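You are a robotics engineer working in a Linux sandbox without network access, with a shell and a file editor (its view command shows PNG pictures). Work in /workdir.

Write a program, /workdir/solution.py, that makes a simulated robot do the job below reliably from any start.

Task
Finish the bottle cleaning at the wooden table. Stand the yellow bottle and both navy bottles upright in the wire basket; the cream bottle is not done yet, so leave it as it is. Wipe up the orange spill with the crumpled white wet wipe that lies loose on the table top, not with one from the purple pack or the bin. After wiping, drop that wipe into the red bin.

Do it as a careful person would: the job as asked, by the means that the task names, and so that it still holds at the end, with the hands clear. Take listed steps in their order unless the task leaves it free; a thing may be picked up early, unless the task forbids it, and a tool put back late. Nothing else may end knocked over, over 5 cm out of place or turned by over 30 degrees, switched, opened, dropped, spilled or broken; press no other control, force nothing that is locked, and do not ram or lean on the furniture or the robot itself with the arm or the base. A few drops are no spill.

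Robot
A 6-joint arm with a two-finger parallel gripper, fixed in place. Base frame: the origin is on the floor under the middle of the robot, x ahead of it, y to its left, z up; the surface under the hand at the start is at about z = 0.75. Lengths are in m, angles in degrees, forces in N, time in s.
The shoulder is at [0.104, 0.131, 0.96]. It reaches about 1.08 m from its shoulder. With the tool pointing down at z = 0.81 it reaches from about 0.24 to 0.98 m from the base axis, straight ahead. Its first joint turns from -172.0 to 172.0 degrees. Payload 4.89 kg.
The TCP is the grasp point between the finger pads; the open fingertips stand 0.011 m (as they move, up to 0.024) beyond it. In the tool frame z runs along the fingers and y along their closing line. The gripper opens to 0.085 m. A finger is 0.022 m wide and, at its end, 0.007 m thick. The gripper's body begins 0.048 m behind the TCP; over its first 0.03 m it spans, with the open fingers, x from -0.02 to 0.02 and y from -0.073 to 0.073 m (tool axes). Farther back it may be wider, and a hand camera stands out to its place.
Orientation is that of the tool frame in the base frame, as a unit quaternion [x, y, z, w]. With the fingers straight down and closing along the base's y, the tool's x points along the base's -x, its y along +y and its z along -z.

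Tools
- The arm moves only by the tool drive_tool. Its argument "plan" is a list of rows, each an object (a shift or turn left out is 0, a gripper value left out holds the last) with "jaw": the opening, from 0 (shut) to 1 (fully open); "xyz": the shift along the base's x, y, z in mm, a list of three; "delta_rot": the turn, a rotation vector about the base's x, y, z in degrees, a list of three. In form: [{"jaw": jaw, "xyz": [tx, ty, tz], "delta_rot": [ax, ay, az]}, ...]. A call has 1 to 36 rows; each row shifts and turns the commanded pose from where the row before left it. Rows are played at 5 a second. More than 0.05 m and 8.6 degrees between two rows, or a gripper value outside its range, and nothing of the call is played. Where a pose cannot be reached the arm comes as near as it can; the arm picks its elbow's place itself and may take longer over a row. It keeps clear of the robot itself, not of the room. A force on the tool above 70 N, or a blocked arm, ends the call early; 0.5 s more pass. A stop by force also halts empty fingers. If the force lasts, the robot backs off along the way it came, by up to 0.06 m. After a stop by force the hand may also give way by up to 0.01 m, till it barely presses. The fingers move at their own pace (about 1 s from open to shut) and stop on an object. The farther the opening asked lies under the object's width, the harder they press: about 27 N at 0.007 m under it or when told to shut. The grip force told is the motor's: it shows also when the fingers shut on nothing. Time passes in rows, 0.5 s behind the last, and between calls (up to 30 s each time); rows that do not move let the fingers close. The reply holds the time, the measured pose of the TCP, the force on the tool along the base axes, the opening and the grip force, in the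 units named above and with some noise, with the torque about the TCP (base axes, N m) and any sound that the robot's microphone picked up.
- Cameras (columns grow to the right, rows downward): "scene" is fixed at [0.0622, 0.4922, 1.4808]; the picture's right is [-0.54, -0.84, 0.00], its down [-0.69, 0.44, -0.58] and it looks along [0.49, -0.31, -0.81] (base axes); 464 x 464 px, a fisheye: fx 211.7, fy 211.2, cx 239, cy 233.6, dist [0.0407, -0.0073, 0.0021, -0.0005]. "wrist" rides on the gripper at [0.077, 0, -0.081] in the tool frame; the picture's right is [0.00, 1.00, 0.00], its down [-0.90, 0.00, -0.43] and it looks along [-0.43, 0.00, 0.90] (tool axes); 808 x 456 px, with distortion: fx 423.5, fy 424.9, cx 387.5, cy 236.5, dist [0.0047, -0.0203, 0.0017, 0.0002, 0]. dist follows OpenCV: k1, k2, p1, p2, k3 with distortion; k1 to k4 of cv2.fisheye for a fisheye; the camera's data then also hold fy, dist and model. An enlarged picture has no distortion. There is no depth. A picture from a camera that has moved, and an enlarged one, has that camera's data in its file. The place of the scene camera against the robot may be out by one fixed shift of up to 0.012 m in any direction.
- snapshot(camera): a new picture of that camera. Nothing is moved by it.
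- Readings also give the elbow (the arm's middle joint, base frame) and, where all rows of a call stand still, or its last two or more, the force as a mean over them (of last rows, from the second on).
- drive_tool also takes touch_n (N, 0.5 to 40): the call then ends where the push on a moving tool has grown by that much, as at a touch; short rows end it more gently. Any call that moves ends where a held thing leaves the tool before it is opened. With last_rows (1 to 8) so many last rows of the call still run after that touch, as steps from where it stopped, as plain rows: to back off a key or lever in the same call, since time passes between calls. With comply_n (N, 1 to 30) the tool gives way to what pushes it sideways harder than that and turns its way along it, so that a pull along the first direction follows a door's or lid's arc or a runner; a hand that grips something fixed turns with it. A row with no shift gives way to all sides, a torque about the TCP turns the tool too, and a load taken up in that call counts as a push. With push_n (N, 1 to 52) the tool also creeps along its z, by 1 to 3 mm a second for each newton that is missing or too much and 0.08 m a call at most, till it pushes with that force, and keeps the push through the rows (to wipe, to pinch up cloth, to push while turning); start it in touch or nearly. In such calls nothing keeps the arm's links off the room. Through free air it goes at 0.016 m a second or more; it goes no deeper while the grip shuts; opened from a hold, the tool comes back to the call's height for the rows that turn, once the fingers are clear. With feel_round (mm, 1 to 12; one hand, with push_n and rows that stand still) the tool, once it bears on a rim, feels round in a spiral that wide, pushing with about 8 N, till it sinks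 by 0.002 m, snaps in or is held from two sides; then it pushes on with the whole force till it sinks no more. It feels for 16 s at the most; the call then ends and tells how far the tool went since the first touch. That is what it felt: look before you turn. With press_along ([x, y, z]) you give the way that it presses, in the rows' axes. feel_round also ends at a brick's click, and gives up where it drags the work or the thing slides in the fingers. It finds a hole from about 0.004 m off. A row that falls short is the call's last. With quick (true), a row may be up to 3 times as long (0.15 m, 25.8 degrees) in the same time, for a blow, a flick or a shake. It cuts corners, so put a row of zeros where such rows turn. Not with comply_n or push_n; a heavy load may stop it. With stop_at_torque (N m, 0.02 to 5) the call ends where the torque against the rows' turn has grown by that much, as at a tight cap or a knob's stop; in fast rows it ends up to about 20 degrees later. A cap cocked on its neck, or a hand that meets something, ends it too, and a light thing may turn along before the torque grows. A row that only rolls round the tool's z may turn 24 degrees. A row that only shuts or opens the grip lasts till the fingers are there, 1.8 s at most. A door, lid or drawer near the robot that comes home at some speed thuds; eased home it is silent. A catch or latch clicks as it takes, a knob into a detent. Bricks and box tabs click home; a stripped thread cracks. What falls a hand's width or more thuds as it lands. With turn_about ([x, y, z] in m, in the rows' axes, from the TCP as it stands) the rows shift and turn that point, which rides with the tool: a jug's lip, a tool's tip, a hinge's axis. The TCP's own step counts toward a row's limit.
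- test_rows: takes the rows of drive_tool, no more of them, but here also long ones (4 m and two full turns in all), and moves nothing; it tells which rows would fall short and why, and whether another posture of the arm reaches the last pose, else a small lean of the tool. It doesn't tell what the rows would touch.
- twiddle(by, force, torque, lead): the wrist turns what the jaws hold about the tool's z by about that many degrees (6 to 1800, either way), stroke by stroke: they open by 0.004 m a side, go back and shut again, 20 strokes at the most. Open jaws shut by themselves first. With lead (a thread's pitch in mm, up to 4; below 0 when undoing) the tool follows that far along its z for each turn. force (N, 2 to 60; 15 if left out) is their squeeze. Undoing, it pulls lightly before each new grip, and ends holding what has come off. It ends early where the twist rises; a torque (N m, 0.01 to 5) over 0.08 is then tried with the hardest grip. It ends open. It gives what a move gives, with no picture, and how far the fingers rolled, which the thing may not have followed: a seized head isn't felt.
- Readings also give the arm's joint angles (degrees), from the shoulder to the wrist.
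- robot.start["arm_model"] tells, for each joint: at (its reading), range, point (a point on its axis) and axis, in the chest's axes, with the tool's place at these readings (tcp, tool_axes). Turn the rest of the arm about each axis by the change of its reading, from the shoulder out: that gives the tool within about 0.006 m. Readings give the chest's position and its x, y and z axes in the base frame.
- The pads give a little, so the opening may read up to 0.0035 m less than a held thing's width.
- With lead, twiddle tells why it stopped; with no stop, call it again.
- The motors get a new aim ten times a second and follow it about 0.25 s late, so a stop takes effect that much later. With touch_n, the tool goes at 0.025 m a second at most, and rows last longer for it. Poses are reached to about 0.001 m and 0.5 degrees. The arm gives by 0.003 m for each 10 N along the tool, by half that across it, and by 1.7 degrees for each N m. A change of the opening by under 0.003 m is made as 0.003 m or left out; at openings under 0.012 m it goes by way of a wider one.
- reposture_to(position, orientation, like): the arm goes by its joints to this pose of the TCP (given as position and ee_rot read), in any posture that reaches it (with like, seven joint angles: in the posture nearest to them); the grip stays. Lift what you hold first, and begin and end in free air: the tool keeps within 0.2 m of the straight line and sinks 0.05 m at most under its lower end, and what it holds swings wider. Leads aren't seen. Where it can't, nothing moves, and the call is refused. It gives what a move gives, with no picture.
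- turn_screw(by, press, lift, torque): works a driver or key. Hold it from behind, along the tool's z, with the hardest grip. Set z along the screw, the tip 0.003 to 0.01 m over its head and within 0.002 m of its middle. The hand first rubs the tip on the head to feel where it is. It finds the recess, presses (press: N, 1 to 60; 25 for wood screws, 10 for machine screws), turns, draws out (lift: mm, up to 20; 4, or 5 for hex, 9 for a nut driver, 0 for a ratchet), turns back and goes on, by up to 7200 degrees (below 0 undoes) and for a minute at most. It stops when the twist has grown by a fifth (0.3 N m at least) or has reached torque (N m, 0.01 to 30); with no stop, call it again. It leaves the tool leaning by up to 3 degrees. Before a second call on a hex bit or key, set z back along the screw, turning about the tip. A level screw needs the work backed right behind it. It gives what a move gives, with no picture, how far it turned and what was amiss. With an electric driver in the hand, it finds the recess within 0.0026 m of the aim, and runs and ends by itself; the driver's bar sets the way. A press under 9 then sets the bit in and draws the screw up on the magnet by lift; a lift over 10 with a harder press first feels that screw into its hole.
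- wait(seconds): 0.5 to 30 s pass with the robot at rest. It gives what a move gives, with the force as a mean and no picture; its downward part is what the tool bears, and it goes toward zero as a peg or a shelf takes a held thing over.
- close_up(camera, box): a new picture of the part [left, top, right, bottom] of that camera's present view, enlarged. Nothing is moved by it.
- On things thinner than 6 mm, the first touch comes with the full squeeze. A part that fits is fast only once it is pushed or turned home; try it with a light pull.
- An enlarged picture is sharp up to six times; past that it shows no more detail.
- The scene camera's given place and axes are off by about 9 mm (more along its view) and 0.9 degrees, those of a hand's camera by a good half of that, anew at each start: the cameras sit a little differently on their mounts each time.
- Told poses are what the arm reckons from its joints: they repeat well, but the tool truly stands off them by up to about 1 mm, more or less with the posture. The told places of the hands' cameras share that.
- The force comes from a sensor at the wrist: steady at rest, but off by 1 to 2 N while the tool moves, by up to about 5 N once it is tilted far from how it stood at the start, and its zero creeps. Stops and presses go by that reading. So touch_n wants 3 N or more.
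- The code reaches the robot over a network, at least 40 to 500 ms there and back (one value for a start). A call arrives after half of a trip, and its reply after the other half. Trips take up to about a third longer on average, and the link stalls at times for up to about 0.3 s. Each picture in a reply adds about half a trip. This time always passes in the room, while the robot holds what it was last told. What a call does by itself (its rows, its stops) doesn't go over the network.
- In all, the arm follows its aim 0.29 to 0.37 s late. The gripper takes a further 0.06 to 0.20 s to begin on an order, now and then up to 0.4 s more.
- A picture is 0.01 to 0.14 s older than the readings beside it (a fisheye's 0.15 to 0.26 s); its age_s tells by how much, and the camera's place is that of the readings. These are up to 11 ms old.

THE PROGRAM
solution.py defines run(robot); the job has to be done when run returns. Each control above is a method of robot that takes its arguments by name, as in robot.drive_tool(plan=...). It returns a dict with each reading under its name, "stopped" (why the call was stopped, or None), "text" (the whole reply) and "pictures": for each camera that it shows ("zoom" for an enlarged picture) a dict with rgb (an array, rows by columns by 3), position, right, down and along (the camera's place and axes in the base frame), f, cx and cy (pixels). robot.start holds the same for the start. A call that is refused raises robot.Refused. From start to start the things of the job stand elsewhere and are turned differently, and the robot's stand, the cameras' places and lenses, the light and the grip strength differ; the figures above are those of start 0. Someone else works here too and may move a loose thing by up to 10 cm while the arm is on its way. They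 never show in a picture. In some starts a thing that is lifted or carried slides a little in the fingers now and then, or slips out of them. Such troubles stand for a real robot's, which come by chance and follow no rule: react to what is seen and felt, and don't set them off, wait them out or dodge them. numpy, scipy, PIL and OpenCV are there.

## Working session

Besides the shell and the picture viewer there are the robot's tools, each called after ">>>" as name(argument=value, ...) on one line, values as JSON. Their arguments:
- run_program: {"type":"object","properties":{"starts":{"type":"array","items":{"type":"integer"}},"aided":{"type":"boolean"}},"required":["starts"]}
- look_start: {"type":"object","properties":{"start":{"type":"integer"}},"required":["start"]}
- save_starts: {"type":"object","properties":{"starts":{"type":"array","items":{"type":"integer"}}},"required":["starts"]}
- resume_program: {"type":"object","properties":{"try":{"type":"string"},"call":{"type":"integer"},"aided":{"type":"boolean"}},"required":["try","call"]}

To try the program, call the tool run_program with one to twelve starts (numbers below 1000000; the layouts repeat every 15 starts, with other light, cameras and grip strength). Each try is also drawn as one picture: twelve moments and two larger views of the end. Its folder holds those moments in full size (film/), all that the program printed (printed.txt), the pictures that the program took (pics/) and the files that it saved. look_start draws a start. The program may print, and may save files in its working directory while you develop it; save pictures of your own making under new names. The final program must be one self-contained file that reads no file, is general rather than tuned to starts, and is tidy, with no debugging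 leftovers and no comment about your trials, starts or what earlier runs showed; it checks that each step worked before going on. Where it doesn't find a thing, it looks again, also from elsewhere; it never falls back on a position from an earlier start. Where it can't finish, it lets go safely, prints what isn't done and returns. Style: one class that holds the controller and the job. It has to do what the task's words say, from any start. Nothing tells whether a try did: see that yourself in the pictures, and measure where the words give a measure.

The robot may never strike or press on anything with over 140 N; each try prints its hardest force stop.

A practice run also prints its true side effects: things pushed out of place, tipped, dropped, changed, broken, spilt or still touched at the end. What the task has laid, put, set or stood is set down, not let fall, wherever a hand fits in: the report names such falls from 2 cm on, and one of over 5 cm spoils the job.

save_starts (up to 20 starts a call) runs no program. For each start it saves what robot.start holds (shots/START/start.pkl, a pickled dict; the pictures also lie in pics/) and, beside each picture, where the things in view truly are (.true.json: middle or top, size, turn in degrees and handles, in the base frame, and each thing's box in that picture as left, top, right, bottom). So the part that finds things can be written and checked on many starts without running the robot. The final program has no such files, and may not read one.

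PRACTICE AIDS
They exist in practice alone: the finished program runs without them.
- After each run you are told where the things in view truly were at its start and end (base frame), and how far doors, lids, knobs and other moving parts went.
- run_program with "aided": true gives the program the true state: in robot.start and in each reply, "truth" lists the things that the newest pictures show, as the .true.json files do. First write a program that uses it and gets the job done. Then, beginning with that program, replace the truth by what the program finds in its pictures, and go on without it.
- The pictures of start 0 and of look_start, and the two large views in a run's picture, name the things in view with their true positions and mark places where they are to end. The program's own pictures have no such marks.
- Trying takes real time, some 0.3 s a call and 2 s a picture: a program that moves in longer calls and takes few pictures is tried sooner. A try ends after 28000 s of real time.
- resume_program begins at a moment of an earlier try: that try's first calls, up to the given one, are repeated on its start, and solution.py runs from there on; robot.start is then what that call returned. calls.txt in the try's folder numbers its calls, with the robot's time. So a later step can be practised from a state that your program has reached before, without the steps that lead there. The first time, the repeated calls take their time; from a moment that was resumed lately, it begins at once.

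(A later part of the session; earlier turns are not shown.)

```bash
cd /workdir; sed -n 1,400p src/g_job.py
```

```text
# ---------------------------------------------------------------- the job

OVERVIEW_POSES = np.array([[0.42, -0.15, 1.36, 0, -25], [0.5, 0.1, 1.36, 50, -12], [0.5, -0.12, 1.36, -55, -5],
                           [0.68, -0.02, 1.26, 0, 0]])
# Further looks at the table: the target's way back from the far wall and from the right wall, and the line of sight.
TABLE_LOOKS = [(0.14, 0.3, -25, 35), (0.14, 0.62, 20, 35), (0.2, 0.45, -50, 20), (0.2, 0.75, -20, 20),
               (0.6, 0.25, -60, 15), (0.6, 0.65, 60, 15), (0.12, 0.2, 0, 30), (0.6, 0.95, 80, 20)]
GOALS = ("stand in the basket", "stand on the table", "lay on the table")
ABOVE_BOTTLES = TABLE_Z + 0.18
NO_FLOOR = 0.0
PINCH_OPENING = 0.068
HANGING_WIPE = np.array([[-0.035, 0, 0.03, 0.025], [0, 0, 0.05, 0.025], [0.035, 0, 0.03, 0.025]])
WIPE_BOUNDS = np.array([[(x, y, z) for x in (-0.08, 0.08) for y in (-0.028, 0.028)] for z in (0.0, 0.1)])


class BottleCleaning:
    """Drives the arm through the job. A step that goes wrong raises RuntimeError and is tried again."""

    def __init__(self, robot):
        self.robot = robot
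        self.read(robot.start)
        self.cast = colour_cast(robot.start["pictures"]["wrist"])
        self.mount = self.table = self.basket = self.bin = self.pack = self.wipe = self.spill = None
        self.bottles, self.stowed_spots = [], []
        self.held = self.bin_before = None
        self.has_wipe = self.surveyed = False

    # ---- moving

    def read(self, reply):
        """Take the tool's state from a reply, and tell why the call stopped."""
        self.axes = Rotation.from_quat(reply["ee_rot"]).as_matrix()
        turn = bearing(self.axes[:, 1]) - 90
        lean = np.degrees(np.arctan2(self.axes[:, 2] @ heading(turn), -self.axes[2, 2]))
        self.pose = unwound(np.r_[reply["position"], turn, lean])[0]
        self.opening = reply["opening"]
        return reply.get("stopped")

    def play(self, poses, **options):
        """Drive through poses, one for each row, and tell why the arm stopped early."""
        for first in range(0, len(poses), 36):
            part = poses[first:first + 36]
            shifts = np.diff(np.vstack([self.pose[:3], part[:, :3]]), axis=0) * 1000
            frames = Rotation.from_matrix(np.concatenate([[self.axes], tool_axes(part)]))
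            turns = (frames[1:] * frames[:-1].inv()).as_rotvec(degrees=True)
            plan = [{"xyz": shift.tolist(), "delta_rot": turn.tolist()} for shift, turn in zip(shifts, turns)]
            stopped = self.read(self.robot.drive_tool(plan=plan, **options))
            if "left the tool" in (stopped or "") or self.held is not None and self.opening < 0.015:
                self.held, self.has_wipe = None, False
                raise RuntimeError("what the hand held has slipped out")
            if stopped:
                return stopped
        return None

    def move(self, goal, step=0.04):
        """Go straight to a pose through free air."""
        while len(eased(self.pose, goal, step)) > 36:
            self.move((self.pose + goal) / 2, step)
        stopped = self.play(eased(self.pose, goal, step))
        if stopped or np.linalg.norm(self.pose[:3] - goal[:3]) > 0.012:
            raise RuntimeError(f"a move ended early ({stopped})")

    def feel(self, goal, step, force=4.0):
        """Go straight toward a pose until something is touched, and tell whether it was."""
        stopped = self.play(steady(self.pose, goal, step), touch_n=force)
        if stopped and "force" not in stopped:
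            raise RuntimeError(f"a move ended early ({stopped})")
        return stopped is not None

    def set_jaws(self, opening):
        jaw = float(np.clip(opening / FULL_OPENING, 0, 1))
        self.read(self.robot.drive_tool(plan=[{"jaw": jaw}, {}, {}]))

    def hand(self, opening, held):
        """The spheres that cover the hand and its load."""
        load = [] if held is None else [bottle_spheres(held)]
        return np.vstack([hand_spheres(opening)] + load + [HANGING_WIPE] * self.has_wipe)

    def blocks(self, without=None):
        blocks = [block for block in (self.basket, self.bin, self.pack) if block is not None]
        return blocks + [block for bottle in self.others(without) for block in bottle_blocks(bottle)]

    def gaps(self, floor, hand=None, without=None):
        """The clearance at poses as a function, for the present hand or another one, leaving out one bottle."""
        hand = self.hand(self.opening, self.held) if hand is None else hand
        blocks, walls = self.blocks(without), self.table.walls if self.table else []
        return lambda poses: clearance(poses, hand, blocks, walls, floor)

    def drop_risks(self, poses):
        """The harm that the held bottle could do by falling at poses: more from high up, near things and edges."""
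        middles = poses[:, :3] + tool_axes(poses) @ middle_of(self.held)
        room = np.min([table_margin(self.table, middles)] +
                      [outline_distance(middles, block) for block in self.blocks() if not block.hollow], axis=0)
        return 0.15 * np.maximum(middles[:, 2] - TABLE_Z - 0.06, 0) * (1 + 3 * np.clip(1 - room / 0.18, 0, 1))

    def travel(self, goal, floor=ABOVE_BOTTLES):
        """Go to a pose by a clear route that keeps the hand and its load above a floor."""
        route = plan_route(self.gaps(floor), None if self.held is None else self.drop_risks, self.pose, goal)
        if route is None:
            raise RuntimeError("there is no clear route")
        for pose in route:
            self.move(pose)

    def rise(self, without=None):
        """Draw the hand up from among the things, the clearest way; it may be round one bottle."""
        hand = self.hand(self.opening, self.held)
        lack = ABOVE_BOTTLES + 0.03 - (self.pose[2] + hand[:, :3] @ self.axes[2] - hand[:, 3]).min()
        if lack > 0.01:
            inward = heading(bearing(SHOULDER - self.pose[:3]))
            goals = np.array([shifted(self.pose, lack * (UP + slope * inward)) for slope in (0, 0.25, 0.6)] +
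                             [backed_off(self.pose, lack)])
            room = leg_gaps(self.gaps(NO_FLOOR, without=without), self.pose + 0.15 * (goals - self.pose), goals, 10)
            self.move(goals[np.minimum(room, 0.005).argmax()], 0.02)

    # ---- looking

    def take_view(self):
        """A picture from here, with what the hand holds masked out."""
        picture = self.robot.snapshot(camera="wrist")["pictures"]["wrist"]
        view = make_view(picture, self.pose, self.opening, self.cast, self.mount)
        if self.held is not None:
            view.free &= ~silhouette(view, bottle_rings(carried(self.held, self.pose), 0.01))
        if self.has_wipe:
            view.free &= ~silhouette(view, self.pose[:3] + WIPE_BOUNDS @ self.axes.T)
        return view

    def look_from(self, pose, floor=ABOVE_BOTTLES):
        self.travel(pose, floor)
        return self.take_view()

    def look_at(self, target, distance, sight, aside=0.0):
        """A view of a target from about this distance and along about this line of sight."""
        poses, costs = viewpoints(target, distance, sight, aside)
        costs += np.abs(poses[:, 3] - self.pose[3]) / 400
        costs[self.gaps(ABOVE_BOTTLES)(poses) < 0.025] = np.inf
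        if not np.isfinite(costs.min()):
            raise RuntimeError("there is no place to look from")
        return self.look_from(poses[costs.argmin()])

    def solids(self):
        """The outlines of the things that hide the table."""
        blocks = [block_rings(block) for block in (self.bin, self.pack) if block is not None]
        return blocks + [bottle_rings(bottle, 0.005) for bottle in self.bottles]

    def survey(self):
        """Find all things anew, looking from further places while any is missing."""
        views = [self.look_from(pose) for pose in OVERVIEW_POSES]
        if self.table is None:
            self.mount = calibrate_mount(views)
            views = [with_mount(view, self.mount) for view in views]
            self.table = find_table(views)
        if self.table is None:
            raise RuntimeError("the table is not in view")
        self.bin = find_bin(views) or self.bin
        ahead, left = self.table.walls[0][0], -self.table.walls[1][0]
        for count, (back, aside, toward, slant) in enumerate(TABLE_LOOKS):
            target = self.table.corner - ahead * back + left * aside + UP * 0.06
            views.append(self.look_at(target, 0.5, sight_line(toward, slant)))
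            if count % 2 and self.find_things(views):
                break
        self.surveyed = True

    def find_things(self, views):
        """Find the things in the views, and tell whether all are there."""
        self.bin = find_bin(views) or self.bin
        self.basket = find_basket(views)
        self.pack = find_pack(views, self.table) or self.pack
        self.bottles = find_bottles(views, self.table, self.bin, self.bottles)
        if not self.has_wipe:
            self.wipe = find_wipe(views, self.table, self.solids())
        if self.spill is None:
            self.spill = find_spill(views, self.table, self.solids())
        things = [self.bin, self.basket, self.spill] + [self.wipe] * (not self.has_wipe)
        return len(self.bottles) == sum(BOTTLE_COUNTS.values()) and all(thing is not None for thing in things)

    def others(self, bottle):
        return [other for other in self.bottles if other is not bottle]

    def check_scene(self, view):
        """Make sure that the bin, the basket and the bottles in a view are where they were."""
        if self.bin is not None and bin_is_gone(view, self.bin):
            raise RuntimeError("the bin is not where it was")
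        if self.basket is not None and missing_rim(view, self.basket) > 0.06:
            raise RuntimeError("the basket is not where it was")
        for bottle in self.bottles:
            pro, contra = tally([view], [bottle_evidence(view, bottle.kind, self.others(bottle), self.bin)], bottle)[0]
            if contra > 0.0012 and pro < contra:
                raise RuntimeError(f"a {bottle.kind} bottle is not where it was")

    def look_twice(self, target, distance):
        """Two slanted views of a target, from its left and right."""
        toward, views = bearing(target - SHOULDER), []
        for side in sorted((-35, 35), key=lambda side: abs(toward + side - self.pose[3])):
            views.append(self.look_at(target, distance, sight_line(toward + side, 35)))
            self.check_scene(views[-1])
        return views

    def measure(self, bottle, views, least=0.75):
        """Fit a bottle anew to close views, which have to support it."""
        better, share = refit(views, bottle, self.others(bottle), self.bin)
        if share < least:
            raise RuntimeError(f"the views of a {bottle.kind} bottle disagree")
        self.bottles = self.others(bottle) + [better]
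        return better

    # ---- the bottles

    def in_basket(self, bottle):
        return self.basket is not None and outline_distance(middle_of(bottle), self.basket) < -0.02

    def is_stowed(self, bottle):
        """Whether a bottle stands upright in the basket, where it was set down."""
        as_set = any(np.linalg.norm(bottle.foot - spot) < 0.03 for spot in self.stowed_spots)
        return as_set and self.in_basket(bottle) and tilt_of(bottle) < 8

    def loose_bottles(self):
        return [bottle for bottle in self.bottles if bottle.kind != "cream" and not self.is_stowed(bottle)]

    def grasps(self, bottle):
        """The grasps of a bottle that the hand has room for, best first."""
        options = grasp_options(bottle)
        for opening in {option.opening for option in options}:
            group = [option for option in options if option.opening == opening]
            poses = np.array([option.pose for option in group])
            gaps = self.gaps(NO_FLOOR, hand_spheres(opening), bottle)
            room = np.minimum(leg_gaps(gaps, poses, np.array([option.entry for option in group])),
                              gaps(shifted(poses, UP * 0.03)))
            stretch = np.maximum(35 - solve_arm(poses)[0][:, 2], 0)
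            for option, gap, strain in zip(group, room, stretch):
                option.cost += 0.0003 * strain - min(gap, 0.025) if gap > 0.004 else np.inf
        return sorted((option for option in options if option.cost < 1), key=lambda option: option.cost)

    def table_spots(self, without):
        """Free places on the table, and how cramped or far out each is."""
        spots = self.table.grid[::10, ::10].reshape(-1, 3)
        room = np.min([table_margin(self.table, spots) - 0.02] +
                      [outline_distance(spots, block) for block in self.blocks(without)] +
                      [np.linalg.norm(spots[:, None] - points[::10], axis=-1).min(1)
                       for points in (self.wipe, self.spill) if points is not None], axis=0)
        costs = 0.1 * np.abs(np.linalg.norm((spots - SHOULDER)[:, :2], axis=1) - 0.62) - 0.4 * np.minimum(room, 0.13)
        best = np.argsort(np.where(room > 0.04, costs, np.inf))[:min(30, max((room > 0.04).sum(), 1))]
        return spots[best], costs[best]

    def placement(self, held, width, goal, without=None):
        """The best pose to set a held bottle down for a goal (see GOALS), and its cost; else None."""
        lean = upright_lean(held)
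        lean -= np.sign(lean) * 90 * (goal == "lay on the table")
        if abs(lean) > 82:
            return None
        spots, costs = basket_spots(self.basket) if goal == "stand in the basket" else self.table_spots(without)
        poses = resting_poses(held, lean, spots)
        costs = np.tile(costs, len(poses) // len(spots)) + 0.00002 * np.abs(poses[:, 3] - self.pose[3])
        opening = min(width + 0.022, FULL_OPENING)
        costs[clearance(poses, hand_spheres(opening), [], [], TABLE_Z) < -0.002] = np.inf
        gaps = self.gaps(NO_FLOOR, self.hand(opening, held), without)
        best = np.argsort(costs - np.minimum(gaps(poses), 0.025))[:40]
        room = leg_gaps(gaps, poses[best], shifted(poses[best], UP * 0.18), 10)
        costs = np.where(room > 0.006, costs[best] - np.minimum(room, 0.025), np.inf)
        return (poses[best[costs.argmin()]], costs.min()) if np.isfinite(costs.min()) else None

    def choose_grasp(self, bottle):
        """A grasp with which a bottle can be stood in the basket, or else be brought a step nearer to that."""
        by_lean = {}
        for grasp in self.grasps(bottle):
            by_lean.setdefault(round(upright_lean(gripped(bottle, grasp.pose)) / 5), grasp)
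        for goal in GOALS:
            rated = []
            for grasp in by_lean.values():
                place = len(rated) < 3 and self.placement(gripped(bottle, grasp.pose), grasp.width, goal, bottle)
                rated += [(grasp.cost + place[1], grasp)] if place else []
            if rated:
                return min(rated, key=lambda entry: entry[0])[1]
        raise RuntimeError(f"the hand has no room at a {bottle.kind} bottle")

    def pick_bottle(self, bottle):
        """Measure a bottle from close by, grip it and lift it."""
        views = self.look_twice(middle_of(bottle), 0.3)
        bottle = self.measure(bottle, views)
        grasp = self.choose_grasp(bottle)
        self.set_jaws(grasp.opening)
        views.append(self.look_from(grasp.entry, TABLE_Z))
        self.check_scene(views[-1])
        bottle = self.measure(bottle, views)
        grasp = min(grasp_options(bottle),
                    key=lambda option: np.abs((option.pose - grasp.pose) * (1, 1, 1, 0.004, 0.01)).sum())
        self.move(grasp.pose + 0.7 * (grasp.entry - grasp.pose))
        if self.feel(grasp.pose, 0.005):
            raise RuntimeError("the hand met something on its way to a bottle")
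        self.set_jaws(0)
        if self.opening < 0.02:
            self.set_jaws(grasp.opening)
            raise RuntimeError("the jaws did not close on the bottle")
        self.held, self.bottles = gripped(bottle, self.pose), self.others(bottle)
        self.move(shifted(self.pose, UP * 0.03), 0.015)
        if self.in_basket(bottle):
            self.rise()

    def set_down(self, goals):
        """Carry the held bottle to the first goal that has room, lower it until it rests, and let go."""
        places = ((goal, self.placement(self.held, self.opening, goal)) for goal in goals)
        goal, (pose, _) = next(((goal, place) for goal, place in places if place), (None, (None, None)))
        if goal is None:
            raise RuntimeError("there is no room to set the bottle down")
        view = self.look_from(shifted(pose, UP * (0.18 if goal == "stand in the basket" else 0.06)), TABLE_Z)
        if self.surveyed:
            self.check_scene(view)
        if self.feel(shifted(pose, UP * 0.025), 0.005) or not self.feel(shifted(pose, -UP * 0.02), 0.0015):
            raise RuntimeError("the bottle did not come to rest where it should")
        bottle = settled(carried(self.held, self.pose))
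        self.set_jaws(self.opening + 0.022)
        self.held = None
        self.bottles.append(bottle)
        self.stowed_spots.append(bottle.foot)
        self.rise(bottle)

    def stow_bottles(self):
        """Stand the bottles in the basket, the easiest first, and see from two sides that all stand there."""
        if self.basket is None:
            raise RuntimeError("the basket is not to be seen")
        for _ in range(8):
            if self.loose_bottles():
                self.pick_bottle(min(self.loose_bottles(),
                                     key=lambda bottle: min([grasp.cost for grasp in self.grasps(bottle)], default=1)))
                self.set_down(GOALS)
                self.check_scene(self.take_view())
        views = self.look_twice(top_of(self.basket) - UP * 0.05, 0.38)
        stowed = [self.measure(bottle, views, 0.8) for bottle in self.bottles if self.is_stowed(bottle)]
        if sum(self.is_stowed(bottle) for bottle in stowed) < 3:
            raise RuntimeError("not all bottles stand in the basket")

    # ---- the wipe

    def clearest(self, paths, costs, hand, place):
        """Of several paths of the hand, the one that has most room at least cost."""
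        gaps = self.gaps(NO_FLOOR, hand)
        room = np.array([gaps(path).min() for path in paths])
        if room.max() < 0.004:
            raise RuntimeError(f"the hand has no room at {place}")
        return paths[np.where(room < 0.004, np.inf, costs - np.minimum(room, 0.05)).argmin()]

    def touch_table(self, pose):
        """Lower the fingers to a pose where they should meet the table."""
        if self.feel(shifted(pose, UP * 0.025), 0.005) or not self.feel(shifted(pose, -UP * 0.01), 0.0015):
            raise RuntimeError("the fingers did not meet the table where they should")

    def check_wipe(self, view):
        """Make sure that nothing in a view has moved, the wipe included."""
        self.check_scene(view)
        share, seen = vote([view], [grown(pale_mask(view), 3)], self.wipe[None], self.solids())
        if share.sum() < 0.65 * seen.sum():
            raise RuntimeError("the wipe is not where it was")

    def check_pinch(self):
        self.has_wipe = self.opening > 0.0007
        if not self.has_wipe:
            raise RuntimeError("the wipe is not between the fingers")

    def take_wipe(self):
        """Pinch the wipe across its middle and lift it."""
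        if self.wipe is None:
            raise RuntimeError("the wipe is nowhere on the table")
        self.set_jaws(PINCH_OPENING)
        views = [self.look_at(self.wipe.mean(0), 0.35, -UP)]
        self.check_wipe(views[0])
        middle, length = pinch_place(self.wipe)
        side, skew, lean = np.array(list(product((0, 180), (0, -15, 15, -30, 30, 90), (0, -10, 10)))).T
        poses = unwound([np.r_[middle[:2], TABLE_Z + 0.016, way] for way in zip(length + side + skew, lean)])
        costs = 0.0003 * np.abs(skew) + 0.002 * np.abs(lean) + 0.00002 * np.abs(poses[:, 3] - self.pose[3])
        descents = np.linspace(poses, shifted(poses, UP * 0.2), 8, axis=1)
        pose = self.clearest(descents, costs, hand_spheres(PINCH_OPENING), "the wipe")[0]
        self.travel(shifted(pose, UP * 0.2))
        self.move(shifted(pose, UP * 0.11))
        views.append(self.take_view())
        self.check_wipe(views[1])
        wipe = find_wipe(views, self.table, self.solids())
        if wipe is not None and np.linalg.norm(pinch_place(wipe)[0] - middle) < 0.02:
            pose[:2] = pinch_place(wipe)[0][:2]
        self.move(shifted(pose, UP * 0.07))
        self.touch_table(pose)
        self.move(shifted(self.pose, UP * 0.012))
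        self.set_jaws(0)
        self.move(shifted(self.pose, UP * 0.09), 0.02)
        self.check_pinch()

    def scrub(self, spill):
        """Press the wipe on the table and take it to and fro over the points of a spill."""
        turn, lean = np.array(list(product(range(-180, 180, 15), (0, -10, 10, -20, 20)))).T
        paths = []
        for way in zip(turn, lean):
            corners = raster(spill, way[0] + 90, 0.009, 0.011) - tool_axes([0, 0, 0, *way])[:, 2] * 0.027
            poses = unwound([np.r_[corner[:2], TABLE_Z + 0.027, way] for corner in corners])
            poses[:, 3] = poses[0, 3]
            paths.append(np.vstack([shifted(poses[:1], UP * 0.09), poses]))
        costs = 0.003 * np.abs(lean) + 0.00005 * np.abs([path[0, 3] - self.pose[3] for path in paths])
        hover, *corners = self.clearest(paths, costs, hand_spheres(0), "the spill")
        self.travel(hover, TABLE_Z)
        self.check_pinch()
        self.touch_table(corners[0])
        rows = np.vstack([steady(a, b, 0.01) for a, b in zip(corners, corners[1:])])
        rows[:, 2] = self.pose[2]
```

```bash
cd /workdir; sed -n 400,520p src/g_job.py; cat src/e_things.py
```

```text
        rows[:, 2] = self.pose[2]
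        stopped = self.play(rows, push_n=6, press_along=[0, 0, -1])
        if stopped:
            raise RuntimeError(f"a stroke ended early ({stopped})")
        self.rise()
        self.check_pinch()

    def wipe_spill(self):
        """Wipe over the spill, and again over whatever is left of it."""
        if self.spill is None or self.bin is None:
            raise RuntimeError("the spill or the bin is not to be seen")
        if self.bin_before is None:
            self.bin_before = self.look_at(top_of(self.bin), 0.35, -UP)
        left = self.spill
        for _ in range(4):
            if not self.has_wipe:
                self.take_wipe()
            self.scrub(left)
            views = [self.look_at(self.spill.mean(0), 0.32, sight_line(toward, 12), 0.55) for toward in (-90, 90)]
            left = find_residue(views, self.spill, self.solids())
            if left is None:
                return
        raise RuntimeError("some of the spill stays on the table")

    def drop_wipe(self):
        """Let the wipe go low over the deepest hollow in the bin."""
        view = self.bin_before = self.look_at(top_of(self.bin), 0.35, -UP, 0.55)
        waste_bin = find_bin([view])
        if waste_bin is None or np.linalg.norm(top_of(waste_bin) - top_of(self.bin)) > 0.025:
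            raise RuntimeError("the bin is not where it was")
        middle, length = find_hollow(view, waste_bin)
        poses = unwound([np.r_[middle[:2], self.bin.top + 0.03, length + side, 0] for side in (0, 180)])
        pose = min(poses, key=lambda pose: abs(pose[3] - bearing(middle - SHOULDER)))
        self.travel(shifted(pose, UP * 0.09))
        self.check_pinch()
        self.feel(pose, 0.005, 3.0)
        self.set_jaws(0.05)
        self.has_wipe = False
        self.move(shifted(pose, UP * 0.12), 0.02)
        self.set_jaws(FULL_OPENING)
        self.wipe = None

    def bin_wipe(self):
        """Bring the wipe into the bin, and see that it lies there."""
        if not self.has_wipe and self.wipe is not None:
            self.take_wipe()
            self.rise()
        if self.has_wipe:
            self.drop_wipe()
        if changed_area(self.bin_before, self.look_from(self.bin_before.pose), self.bin) < 0.0008:
            raise RuntimeError("the wipe does not show in the bin")

    # ---- the whole

    def recover(self):
        """Set down a bottle that is still held, get clear of the things, and look at everything again."""
        if self.held is not None:
            self.rise()
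            self.set_down(GOALS[1:])
        if not self.has_wipe and self.opening < 0.01:
            self.set_jaws(0.03)
        self.rise()
        if not self.has_wipe:
            self.set_jaws(FULL_OPENING)
        self.survey()

    def let_go(self):
        """Lower what the hand still holds until it rests, release it and draw clear."""
        if self.held is not None or self.has_wipe:
            self.feel(np.r_[self.pose[:2], TABLE_Z + 0.03, self.pose[3:]], 0.005)
            self.set_jaws(self.opening + 0.03)
            self.held, self.has_wipe = None, False
        self.rise()

    def persist(self, step, tries, afresh=True):
        """Try a step until it is done, afresh after each trouble, and tell whether it is."""
        for _ in range(tries):
            try:
                if afresh and not self.surveyed:
                    self.recover()
                step()
                return True
            except (RuntimeError, self.robot.Refused) as trouble:
                print(f"Trouble: {trouble}.")
                self.surveyed = False
        return False

    def run(self):
        """Do the steps in their order, see that the bottles still stand, and tell what is not done."""
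        stowed = self.persist(self.stow_bottles, 10)
        self.persist(self.let_go, 2, afresh=False)
        wiped = self.persist(self.wipe_spill, 6)
        binned = (wiped or self.has_wipe) and self.persist(self.bin_wipe, 5)
        self.persist(self.let_go, 2, afresh=False)
        stowed = stowed and self.persist(self.stow_bottles, 3)
        self.persist(self.let_go, 2, afresh=False)
        results = {"standing the bottles in the basket": stowed, "wiping up the spill": wiped, "binning the wipe": binned}
        undone = [step for step, done in results.items() if not done]
        print(f"Not done: {', '.join(undone)}." if undone else "The job is done.")


def run(robot):
    BottleCleaning(robot).run()
# ---------------------------------------------------------------- finding the other things

def basket_at(x, y, yaw):
    return Block(x, y, yaw, 0.149, 0.109, 0.025, TABLE_Z + 0.148, 0.135, True)


def bin_at(x, y):
    return Block(x, y, 0, 0.116, 0.116, 0.116, TABLE_Z + 0.242, 0.11, False)


def top_of(block):
    return np.array([block.x, block.y, block.top])


def block_outline(block, z, count=120):
    """Points round a block at the height z."""
    shrink = block.flare * (block.top - z)
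    half = np.array([block.half_x, block.half_y]) - shrink
    corner = min(block.corner, half.min())
    arcs = np.vstack([heading(np.linspace(start, start + 90, 10))[:, :2] * corner + np.multiply(half - corner, side)
                      for start, side in zip((0, 90, 180, 270), ((1, 1), (-1, 1), (-1, -1), (1, -1)))])
    loop = np.vstack([arcs, arcs[:1]])
    way = np.r_[0, np.cumsum(np.linalg.norm(np.diff(loop, axis=0), axis=1) + 1e-9)]
    u, v = (np.interp(np.arange(count) * way[-1] / count, way, loop[:, k])[:, None] for k in (0, 1))
    return (block.x, block.y, z) + u * heading(block.yaw) + v * heading(block.yaw + 90)


def block_rings(block, bottom=TABLE_Z):
    return np.array([block_outline(block, z, 40) for z in (bottom, block.top)])


def vote(views, masks, grid, hidden=()):
    """Per grid point: the share of the views that show the mask there, and how many views show the point at all."""
    shown = [view.free & ~np.any([silhouette(view, rings) for rings in hidden], axis=0) for view in views]
    seen = sum(sample(view, free, grid) for view, free in zip(views, shown))
    hits = sum(sample(view, mask * free, grid) for view, mask, free in zip(views, masks, shown))
    return hits / np.maximum(seen, 0.5), seen


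def patches(mask, least):
    """The connected parts of a mask that have at least so many cells, largest first."""
    labels, count = ndimage.label(mask)
    sizes = np.bincount(labels.ravel(), minlength=count + 1)[1:]
    return [labels == k + 1 for k in np.argsort(-sizes) if sizes[k] >= least]


def find_table(views):
    """The table top as a map, and the two walls that it stands against as (outward normal, offset)."""
    grid = level_grid(0.1, 1.3, -1.0, 1.0, 0.004)
    wood = np.max([sample(view, grown(view.colours["wood"] & view.free, -1), grid) for view in views], axis=0) > 0.5
    parts = patches(grown(grown(wood, -2), 3), 8000)
    if not parts:
        return None
    points, edge = grid[parts[0]], grid[parts[0] & ~grown(parts[0], -1)]

    def wall(facing):
        options = [(normal, np.percentile(points @ normal, 99.9)) for normal in heading(facing + np.arange(-20, 20.1, 0.5))]
        normal, offset = max(options, key=lambda option: (np.abs(edge @ option[0] - option[1]) < 0.005).sum())
        return normal, np.median((edge @ normal)[np.abs(edge @ normal - offset) < 0.008])

    walls = [wall(0), wall(-90)]
    top = grown(grown(np.pad(parts[0], 30), 24), -24)[30:-30, 30:-30]
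    top = np.logical_or.accumulate(top[:, ::-1], axis=1)[:, ::-1]
    for normal, offset in walls:
        top &= grid @ normal < offset
    corner = np.linalg.solve([walls[0][0], walls[1][0], UP], [walls[0][1], walls[1][1], TABLE_Z])
    return SimpleNamespace(grid=grid, top=top, walls=walls, corner=corner,
                           inland=ndimage.distance_transform_edt(top) * 0.004)


def table_margin(table, points):
    """How far points lie inside the edge of the table top."""
    cells = np.round((points[..., :2] - table.grid[0, 0, :2]) / 0.004).astype(int)
    cells = np.clip(cells, 0, np.array(table.top.shape) - 1)
    return table.inland[cells[..., 0], cells[..., 1]]


def find_bin(views):
    """The red bin: the cone that covers most red and least wood."""
    evidence = [(grown(view.colours["red"], -1) * 1.0 - view.colours["wood"]) * view.free for view in views]
    if sum((layer > 0).sum() for layer in evidence) < 3000:
        return None
    evidence = [layer[::2, ::2].astype(np.float32) for layer in evidence]

    def areas(centre):
        rings = block_rings(bin_at(*centre))
        inside = [layer[draw_solid(np.zeros(layer.shape, np.uint8), project(view, rings) / 2) > 0]
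                  for view, layer in zip(views, evidence)]
        return np.array([sum((part > 0).sum() for part in inside), sum((part < 0).sum() for part in inside)])

    grid = level_grid(0.1, 1.2, -0.9, 0.9, 0.01)
    votes = sum(sample(view, view.colours["red"] & view.free, grid + UP * z) for view in views for z in (0.05, 0.14, 0.23))
    near = grid.reshape(-1, 3)[cv2.GaussianBlur(votes, (0, 0), 7).argmax(), :2]
    centre, _ = climb(lambda centre: np.subtract(*areas(centre)), near, (0.03, 0.03), 6)
    red, wood = areas(centre)
    return bin_at(*centre) if red > 600 and wood < 0.15 * red else None


def bin_is_gone(view, waste_bin):
    """Whether the view shows bare wood over much of the bin's outline."""
    outline = silhouette(view, block_rings(waste_bin)) & view.free
    return (grown(view.colours["wood"], -2) & outline).sum() > 0.15 * outline.sum() + 3000


def rim_ridges(view, grid):
    """How much each point of a 2 mm grid at the rim's height looks like thick grey wire."""
    blue = sample(view, view.level + view.blue, grid)
    seen = grown(sample(view, view.free, grid) > 0.99, -3)
    ridge = cv2.morphologyEx(cv2.GaussianBlur(blue, (0, 0), 1.0), cv2.MORPH_TOPHAT, disc(4))
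    return np.minimum(ridge, 0.9) * seen, seen


def find_basket(views):
    """The wire basket, by the outline of its rim; else None."""
    step, rim_z = 0.002, basket_at(0, 0, 0).top
    grid = level_grid(0.0, 1.2, -1.0, 0.9, step, rim_z)
    ridges, seen = (sum(layers).astype(np.float32) for layers in zip(*(rim_ridges(view, grid) for view in views)))
    coarse = cv2.GaussianBlur(ridges / np.maximum(seen, 1) ** 0.5, (0, 0), 1.5)[::2, ::2]
    options = []
    for yaw in range(0, 180, 3):
        stencil = np.zeros((97, 97), np.float32)
        cells = np.round(block_outline(basket_at(0, 0, yaw), rim_z, 250)[:, :2] / (2 * step)).astype(int) + 48
        np.add.at(stencil, tuple(cells.T), 1)
        fit = cv2.matchTemplate(coarse, stencil, cv2.TM_CCORR)
        i, j = np.unravel_index(fit.argmax(), fit.shape)
        options.append((fit[i, j], *grid[2 * (i + 48), 2 * (j + 48), :2], yaw))

    def along_rim(layer, parameters):
        cells = (block_outline(basket_at(*parameters), rim_z, 300) - grid[0, 0])[:, :2] / step
        return ndimage.map_coordinates(layer, cells.T, order=1)

    best, _ = max((climb(lambda p: along_rim(ridges, p).mean(), option[1:], (0.003, 0.003, 1.5), 4)
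                   for option in sorted(options)[-4:]), key=lambda result: result[1])
    shown = along_rim(seen, best)
    clearness = along_rim(ridges, best).sum() / max(shown.sum(), 1)
    return basket_at(*best) if (shown > 0.5).mean() > 0.45 and clearness > 0.25 else None


def missing_rim(view, basket):
    """The share of the basket's rim where the view shows bare wood instead."""
    lines = [block_outline(basket._replace(half_x=basket.half_x - inset, half_y=basket.half_y - inset), basket.top, 300)
             for inset in (-0.001, 0.002, 0.005)]
    return (sample(view, grown(view.colours["wood"] & view.free, -1), np.array(lines)) > 0.5).all(0).mean()


def find_pack(views, table):
    """The purple pack of fresh wipes."""
    share, _ = vote(views, [view.colours["purple"] for view in views], table.grid + UP * 0.025)
    parts = patches(grown(grown((share > 0.4) & table.top, 4), -4), 250)
    if not parts:
        return None
    (x, y), size, yaw = cv2.minAreaRect(table.grid[parts[0]][:, :2].astype(np.float32))
    return Block(x, y, yaw, size[0] / 2 + 0.004, size[1] / 2 + 0.004, 0.01, TABLE_Z + 0.048, 0, False)


def pale_mask(view):
    """Pixels as pale as a wipe, clean or stained."""
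    return (view.level > 4.55) & (np.abs(view.blue + 0.14) < 0.27) & (view.red > -0.12) & (view.red < 0.1 - 0.4 * np.minimum(view.blue, 0.1))


def find_wipe(views, table, hidden):
    """The points of the loose wipe on the table top; hidden lists the solids that are not it."""
    grid = level_grid(0.15, 1.2, -0.9, 0.9, 0.003, TABLE_Z + 0.012)
    share, seen = vote(views, [pale_mask(view) for view in views], grid, hidden)
    mask = (share > 0.7) & (seen > min(len(views), 2) - 0.2) & (table_margin(table, grid) > 0.012)
    parts = [part for part in patches(grown(grown(mask, -2), 2), 110) if part.sum() < 2800]
    return grid[parts[0]] if parts else None


def orange_map(views, grid, hidden):
    """How much more orange than the wood round it each grid point looks in most views, and how much lighter."""
    tints, lights = [], []
    for view in views:
        covered = np.any([silhouette(view, rings) for rings in hidden], axis=0)
        bare = sample(view, view.colours["wood"] & view.free & ~covered, grid) > 0.99
        weight = cv2.GaussianBlur(bare.astype(np.float32), (0, 0), 25) + 1e-6
        for layers, image in ((tints, view.red + 0.42 * view.blue), (lights, view.level + view.red)):
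            value = sample(view, image, grid)
            layers.append(np.ma.array(value - cv2.GaussianBlur(value * bare, (0, 0), 25) / weight, mask=~bare))
    return (np.ma.median(np.ma.array(layers), axis=0).filled(0).astype(np.float32) for layers in (tints, lights))


def find_spill(views, table, hidden):
    """The points of the orange spill."""
    grid = level_grid(0.15, 1.2, -0.9, 0.9, 0.003)
    tint, light = orange_map(views, grid, hidden)
    mask = (tint > 0.05) & (light > 0.17) & (table_margin(table, grid) > 0.01)
    parts = patches(grown(grown(grown(mask, -1), 3), -2), 50)
    return grid[max(parts, key=lambda part: (tint * light)[part].sum())] if parts else None


def find_residue(views, spill, hidden):
    """The points round a wiped spill that are still orange, or that no view shows; None if there are none to speak of."""
    x, y, _ = spill.mean(0)
    grid = level_grid(x - 0.12, x + 0.12, y - 0.12, y + 0.12, 0.003)
    tint, light = orange_map(views, grid, hidden)
    apart = np.linalg.norm(grid[:, :, None] - spill, axis=-1).min(-1)
    _, seen = vote(views, [view.free for view in views], grid, hidden)
    mask = grown(grown((tint > 0.055) & (light > 0.08), -1), 1) & (apart < 0.03) | (seen < 0.5) & (apart < 0.003)
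    return grid[mask] if mask.sum() > 6 else None


def find_hollow(view, waste_bin):
    """The middle and the heading of the darkest strip near the middle of the bin: a hollow among the old wipes."""
    strip = level_grid(-0.06, 0.061, -0.012, 0.0121, 0.004, 0.0)

    def brightness(way):
        aside, turn = way
        points = top_of(waste_bin) + strip[..., :1] * heading(turn) + (strip[..., 1:2] + aside) * heading(turn + 90)
        return sample(view, np.where(view.free, np.exp(view.level), 150), points).mean() * (1 + 8 * abs(aside))

    aside, turn = min(product(np.arange(-0.02, 0.021, 0.005), range(0, 180, 10)), key=brightness)
    return top_of(waste_bin) + aside * heading(turn + 90), turn


def changed_area(before, after, waste_bin):
    """The area within the bin's rim whose brightness differs between two views from the same place."""
    grid = level_grid(-0.1, 0.1, -0.1, 0.1, 0.002, 0.0)
    inside = np.linalg.norm(grid, axis=-1) < 0.1
    levels = []
    for view in (before, after):
        inside &= grown(sample(view, view.free, grid + top_of(waste_bin)) > 0.99, -3)
        levels.append(cv2.GaussianBlur(sample(view, view.level, grid + top_of(waste_bin)), (0, 0), 1.5))
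    change = (levels[1] - levels[0])[inside]
    return (np.abs(change - np.median(change)) > 0.25).sum() * 0.002 ** 2 if inside.any() else 0.0
```

```bash
cd /workdir; cat dev/ed.py dev/build.sh dev/tail.py dev/notes.sh dev/rp.py; cat dev/t_fit.py dev/t_plan.py dev/t_lie.py; ls runs dev; nproc; free -g
```

```text
def sub(f,a,b,n=1):
    s=open(f).read(); assert s.count(a)>=1,(f,a); open(f,'w').write(s.replace(a,b,n))
def cut(f,a,b,new=''):
    s=open(f).read(); i=s.index(a); j=s.index(b,i) if b else len(s); open(f,'w').write(s[:i]+new+s[j:])
A,B,C,D,E,F,G=['/workdir/src/%s.py'%n for n in ('a_head','b_geo','c_view','d_bottles','e_things','f_plan','g_job')]
T='/workdir/dev/tail.py'
#!/bin/sh
# build.sh: debug solution; build.sh final: clean solution
cd /workdir; cat src/[a-z]_*.py > dev/main.py
if [ "$1" = final ]; then cp dev/main.py solution.py; else cat dev/main.py dev/tail.py $1 > solution.py; fi
python3 -m pyflakes dev/main.py 2>/dev/null; python3 -c "import ast;ast.parse(open('/workdir/solution.py').read())"


# ---- debugging only
import pickle as _pickle, time as _time, sys as _sys, traceback as _tb
_plain_run = run
np.set_printoptions(precision=3, suppress=True, linewidth=170)
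class _Rec:
    def __init__(s, r):
        s._r = r; s.start = r.start; s.Refused = r.Refused; s.log = [('start', {}, r.start)]; s.t = 0
    def __getattr__(s, name):
        def call(**kw):
            try:
                o = getattr(s._r, name)(**kw)
            except s.Refused as e:
                s.log.append((name, kw, e)); raise
            s.log.append((name, kw, o)); s.t = o.get('t', s.t)
            if o.get('stopped') or o.get('heard'): _note('call', len(s.log) - 1, 't', s.t, str(o.get('stopped'))[11:50], o.get('heard'), o.get('position'), o.get('force'))
            return o
        return call
_lines = []
def _note(*a): _lines.append(' '.join(str(x) for x in a))
def _b(b): return '%s %s yaw%.0f tilt%.0f' % (b.kind, middle_of(b), bearing(b.axes[:, 0]), tilt_of(b))
def _wrap(name, after):
    f = getattr(BottleCleaning, name, None)
    if f is None: return
    def g(self, *a, **k):
        r = f(self, *a, **k)
        m = after(self, a, r)
        if m is not None: _note('[%d %.0fs]' % (len(self.robot.log) - 1, self.robot.t), name, m)
        return r
    setattr(BottleCleaning, name, g)
_wrap('find_things', lambda s, a, r: (r, len(a[0]), [_b(b) for b in s.bottles], s.basket and np.round(s.basket[:3], 3), s.bin and np.round(s.bin[:2], 3), None if s.wipe is None else s.wipe.mean(0), None if s.spill is None else s.spill.mean(0)))
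_wrap('choose_grasp', lambda s, a, r: (r.pose, round(float(r.width), 3), round(float(r.cost), 4)))
_wrap('pick_bottle', lambda s, a, r: (s.pose, s.opening))
_wrap('set_down', lambda s, a, r: (s.pose, _b(s.bottles[-1])))
def _held(s, a, r):
    if s.held is None: return None
    o = s.robot.log[-1][2]; b = carried(s.held, s.pose)
    t = [t for t in o.get('truth', []) if t['name'] == b.kind + ' bottle']
    t = min(t, key=lambda t: np.linalg.norm(middle_of(b) - t['centre'])) if t else None
    return 'held', _b(b), 'lean %.1f' % upright_lean(s.held), 'rim', s.basket and np.round(missing_rim(r, s.basket), 2), t and (t['centre'], t['yaw'], t['tilt'])
_wrap('take_view', _held)
_print = print
def print(*a):
    _note('PRINT', *a); _print(*a)
def run(robot):
    rec = _Rec(robot)
    try:
        _plain_run(rec)
    except Exception:
        _note(_tb.format_exc()); _print(_tb.format_exc()[-600:])
    finally:
        if type(robot).__name__ != 'Replay':
            def slim(o):
                if not isinstance(o, dict): return str(o)
                o = dict(o)
                o['pictures'] = {k: {**p, 'rgb': cv2.imencode('.png', p['rgb'])[1]} for k, p in (o.get('pictures') or {}).items()}
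                return o
            _pickle.dump([(n, k, slim(o)) for n, k, o in rec.log], open('log.pkl', 'wb'))
            open('notes.txt', 'w').write('\n'.join(_lines) + '\n')
            _lines.clear()
def _resumed(robot):
    robot.start = robot.wait(seconds=.5); j = BottleCleaning(robot); s = _pickle.load(open('/workdir/dev/state.pkl', 'rb'))
    j.basket, j.bin, j.pack = (Block(*b) for b in s.pop('blocks')); j.bottles = [Bottle(*b) for b in s.pop('bottles')]
    vars(j).update(s); j.surveyed = True
    return j

def _fwrap(name, fmt):
    f = globals()[name]
    def g(*a, **k):
        r = f(*a, **k); _note(name, fmt(r)); return r
    globals()[name] = g
_fwrap('find_residue', lambda r: None if r is None else (len(r), r.mean(0)))
_fwrap('find_hollow', str)
_rf = refit
def refit(v, *a):
    r = _rf(v, *a)
    if len(v) < 4: _note('  measure', _b(r[0]), round(r[1], 2))
    return r
_fwrap('changed_area', lambda r: round(r * 1e4, 1))
_wrap('take_wipe', lambda s, a, r: (s.pose, s.opening))
_wrap('scrub', lambda s, a, r: (s.pose, s.opening))
_wrap('bin_wipe', lambda s, a, r: [(t['centre'], t['top_z']) for t in s.robot.log[-1][2].get('truth', []) if t['name'] == 'wet wipe'])
#!/bin/sh
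# notes.sh [width]: notes of the last batch of runs
cd /workdir; b=$(ls runs | tail -1 | cut -d_ -f1); for d in runs/${b}_*; do echo "== $d"; cut -c1-${1:-260} $d/notes.txt | sed 's/array//g; s/np.float64//g' | grep -E "${2:-.}"; done
"""replay helpers: log(run) -> list of (name, kwargs, reply); views(run, mount); Replay robot"""
import sys; sys.path.insert(0,'/workdir/dev')
import pickle,glob,time,os
from main import *
import main
from tile import tile
np.set_printoptions(precision=3,suppress=True,linewidth=170)
def rundir(run):
    return sorted(glob.glob(f'/workdir/runs/*{run}' if 'start' in str(run) else f'/workdir/runs/*_start{run}'))[-1]
def log(run):
    L=pickle.load(open(rundir(run)+'/log.pkl','rb'))
    for n,k,o in L:
        if isinstance(o,dict):
            for p in o['pictures'].values(): p['rgb']=cv2.imdecode(p['rgb'],1)
    return L
def pose_of(r):
    a=Rotation.from_matrix(Rotation.from_quat(r['ee_rot']).as_matrix()@np.diag([-1.,1,-1])).as_euler('ZYX',degrees=True)
    return np.r_[r['position'],a[0],-a[1]]
def views(L,mount='auto'):
    V={};last=None;cast=colour_cast(L[0][2]['pictures']['wrist']) if L[0][2]['pictures'] else 0
    for i,(n,k,o) in enumerate(L):
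        if not isinstance(o,dict): continue
        if 'position' in o: last=o
        if i and 'wrist' in o['pictures']:
            v=make_view(o['pictures']['wrist'],pose_of(last),last['opening'],cast,None);v.rgb=o['pictures']['wrist']['rgb'];v.truth=o.get('truth',[]);v.call=i;V[i]=v
    if isinstance(mount,str): mount=calibrate_mount(list(V.values())[:4])
    return {i:with_mount(v,mount) for i,v in V.items()}
def bgr(v,label=True):
    a=v.rgb[...,::-1].copy()
    if label: cv2.putText(a,str(v.call),(5,30),0,1,(0,255,255),2)
    return a
def outline(im,v,rings,colour=(0,255,0)):
    m=silhouette(v,rings).astype(np.uint8)
    cv2.drawContours(im,cv2.findContours(m,cv2.RETR_LIST,cv2.CHAIN_APPROX_NONE)[0],-1,colour,1);return im
class Replay:
    replay=True
    class Refused(Exception): pass
    def __init__(s,L): s.L=L;s.i=0;s.start=L[0][2]
    def __getattr__(s,name):
        def call(**kw):
            s.i+=1
            if s.i>=len(s.L) or s.L[s.i][0]!=name: raise EOFError(f'replay left the log at {s.i}')
            return s.L[s.i][2]
        return call
if __name__=='__main__':
    L=log(sys.argv[1]);V=views(L,None);ids=[int(a) for a in sys.argv[2:]] or list(V)
    if len(ids)==2 and ids[1]<0: ids=[i for i in V if ids[0]<=i<=-ids[1]]
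    ids=[i for i in ids if i in V]
    c=2 if len(ids)<=4 else 3 if len(ids)<=9 else 4 if len(ids)<=20 else 6
    w=min(808,1800//c);tile([bgr(V[i]) for i in ids],'/workdir/dev/a.png',c,w,int(w*456/808));print(ids)
def from_pics(run):
    import json
    V=[]
    for f in sorted(glob.glob(rundir(run)+'/pics/*wrist.png'))[1:]:
        p=json.load(open(f[:-4]+'.json'));p['rgb']=cv2.imread(f)[...,::-1].copy()
        y=np.array(p['right']);z=0.903*np.array(p['along'])-0.43*np.array(p['down']);t=bearing(y)-90;l=np.degrees(np.arctan2(z@heading(t),-z[2]))
        pose=np.r_[np.array(p['position'])-tool_axes([0,0,0,t,l])@CAMERA,t,l]
        v=make_view(p,pose,.085,0,None);v.rgb=p['rgb'];v.call=int(os.path.basename(f)[:3]);V.append(v)
    return V
from rp import *
from t_plan import job
import data
def err(b,T):
    ts=[t for t in T if t['name']==b.kind+' bottle']
    if not ts: return b.kind[0]+'?'
    t=min(ts,key=lambda t:np.linalg.norm(middle_of(b)-t['centre']))
    return '%s %2.0fmm t%.0f(%d)'%(b.kind[0],1000*np.linalg.norm((middle_of(b)-t['centre'])[:2]),tilt_of(b),t['tilt'])
def rep(tag,j,V,T):
    t=time.time();j.bottles=find_bottles(V,j.table,j.bin,[])
    print(tag,' | '.join(err(b,T)+' %.2f'%support(V,[bottle_evidence(v,b.kind,j.others(b),j.bin) for v in V],b) for b in j.bottles),'%.0fs'%(time.time()-t),flush=True)
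def truths(V):
    return sum((v.truth for v in V),[])
if __name__=='__main__':
  for run,sets in (('013_start30',(1,68,121,159)),('014_start48',(1,47,83,110,199)),('014_start49',(1,61,118)),('016_start48',(28,))):
    j,L=job(run);V=views(L[:230])
    for s in sets:
        vs=[v for i,v in V.items() if i>=s][:6];rep(run+' %3d'%s,j,vs,truths(vs))
from rp import *
def job(run):
    L=log(run);V=list(views(L).values())[:6]
    j=BottleCleaning(Replay(L));j.table=find_table(V[:4]);j.find_things(V);return j,L
if __name__=='__main__':
  for run in ('009_start30','009_start32'):
    j,L=job(run)
    print('rim',[round(missing_rim(v,j.basket),2) for v in views(L).values()])
    for d in ((.015,0),(0,.03),(.05,.05)): print('moved',d,[round(float(missing_rim(v,j.basket._replace(x=j.basket.x+d[0],y=j.basket.y+d[1]))),2) for i,v in views(L).items() if i in (27,28,46,47,73,114,120)])
    for b in j.loose_bottles():
        t=time.time();g,goal=j.choose_grasp(b);print(b.kind,g.pose,round(g.opening,3),round(g.cost,4),goal,round(time.time()-t,1))
from rp import *
from t_plan import job
j,L=job('013_start30');rng=np.random.default_rng(int(sys.argv[1]));base=list(j.bottles);j.surveyed=True
cream=[b for b in base if b.kind=='cream'];mode=sys.argv[2]
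def free(b):
    s=bottle_spheres(b);c=s[:,:3]
    d=min([(block_distance(c,k)-s[:,3]).min() for k in j.blocks()]+[(o-c@n-s[:,3]).min() for n,o in j.table.walls])
    return d>-.002 and table_margin(j.table,middle_of(b))>.015
for n in range(int(sys.argv[3])):
    while True:
        j.bottles=list(cream);kind=rng.choice(['navy','yellow'])
        if mode=='basket':
            sp=basket_spots(j.basket)[0];k=rng.integers(3)
            j.bottles+=[standing('navy',*sp[i][:2],rng.uniform(0,180)) for i in (0,34)[:k]]
            b=lying(kind,*(top_of(j.basket)[:2]+rng.uniform(-.1,.1,2)),rng.uniform(-180,180))
        else: b=lying(kind,rng.uniform(.45,1.05),rng.uniform(-.45,.4),rng.uniform(-180,180))
        if free(b) and j.in_basket(b)==(mode=='basket'): break
    j.bottles.append(b);j.held=None;j.opening=.085;j.pose=np.array([.6,0,1.2,0,0.]);t=time.time()
    s='%s %s %4.0f n%d'%(kind[0],middle_of(b)[:2],bearing(b.axes[:,2]),len(j.bottles))
    try: g=j.choose_grasp(b)
    except RuntimeError: print(s,'NO GRASP',len(j.grasps(b)));continue
    j.opening=g.opening;r0=plan_route(j.gaps(TABLE_Z),None,j.pose,g.entry)
    j.held=gripped(b,g.pose);j.bottles=j.others(b);j.pose=shifted(g.pose,UP*(.2 if mode=='basket' else .03));j.opening=g.width
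    goal,pl=next((k,p) for k in GOALS for p in [j.placement(j.held,g.width,k)] if p)
    r=plan_route(j.gaps(TABLE_Z),j.drop_risks,j.pose,shifted(pl[0],UP*(.18 if goal==GOALS[0] else .06)))
    print(s,'grasp',g.pose[3:],'h%.3f'%((g.pose[:3]-b.foot)@b.axes[:,2]),goal[:14],pl[0][[0,1,3,4]],'routes',r0 and len(r0),r and len(r),round(time.time()-t,1))
dev:
__pycache__
a.png
b.png
base.py
build.sh
data.py
ed.py
geo.py
hand.py
kin0.py
main.py
mkstate.py
mounts.pkl
notes.sh
replay.py
rp.py
s0.png
src_013
state.pkl
t_cal.py
t_col.py
t_col2.py
t_cream.py
t_find.py
t_fit.py
t_held.py
t_lid.py
t_lie.py
t_mask.py
t_new.py
t_ortho.py
t_plan.py
t_res.py
t_shape.py
t_show.py
tail.py
tile.py
w0.png
w1.png
w2.png
w3.png

runs:
002_start0
003_start0
004_start7
005_start30
005_start31
005_start32
005_start33
005_start34
005_start35
005_start36
005_start37
006_start30
007_start30
008_start30
009_start30
009_start32
010_start30
011_start30
012_start30
013_start30
013_start31
014_start48
014_start49
016_start30
016_start48
2
               total        used        free      shared  buff/cache   available
Mem:               3           0           3           0           0           3
Swap:              0           0           0
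```

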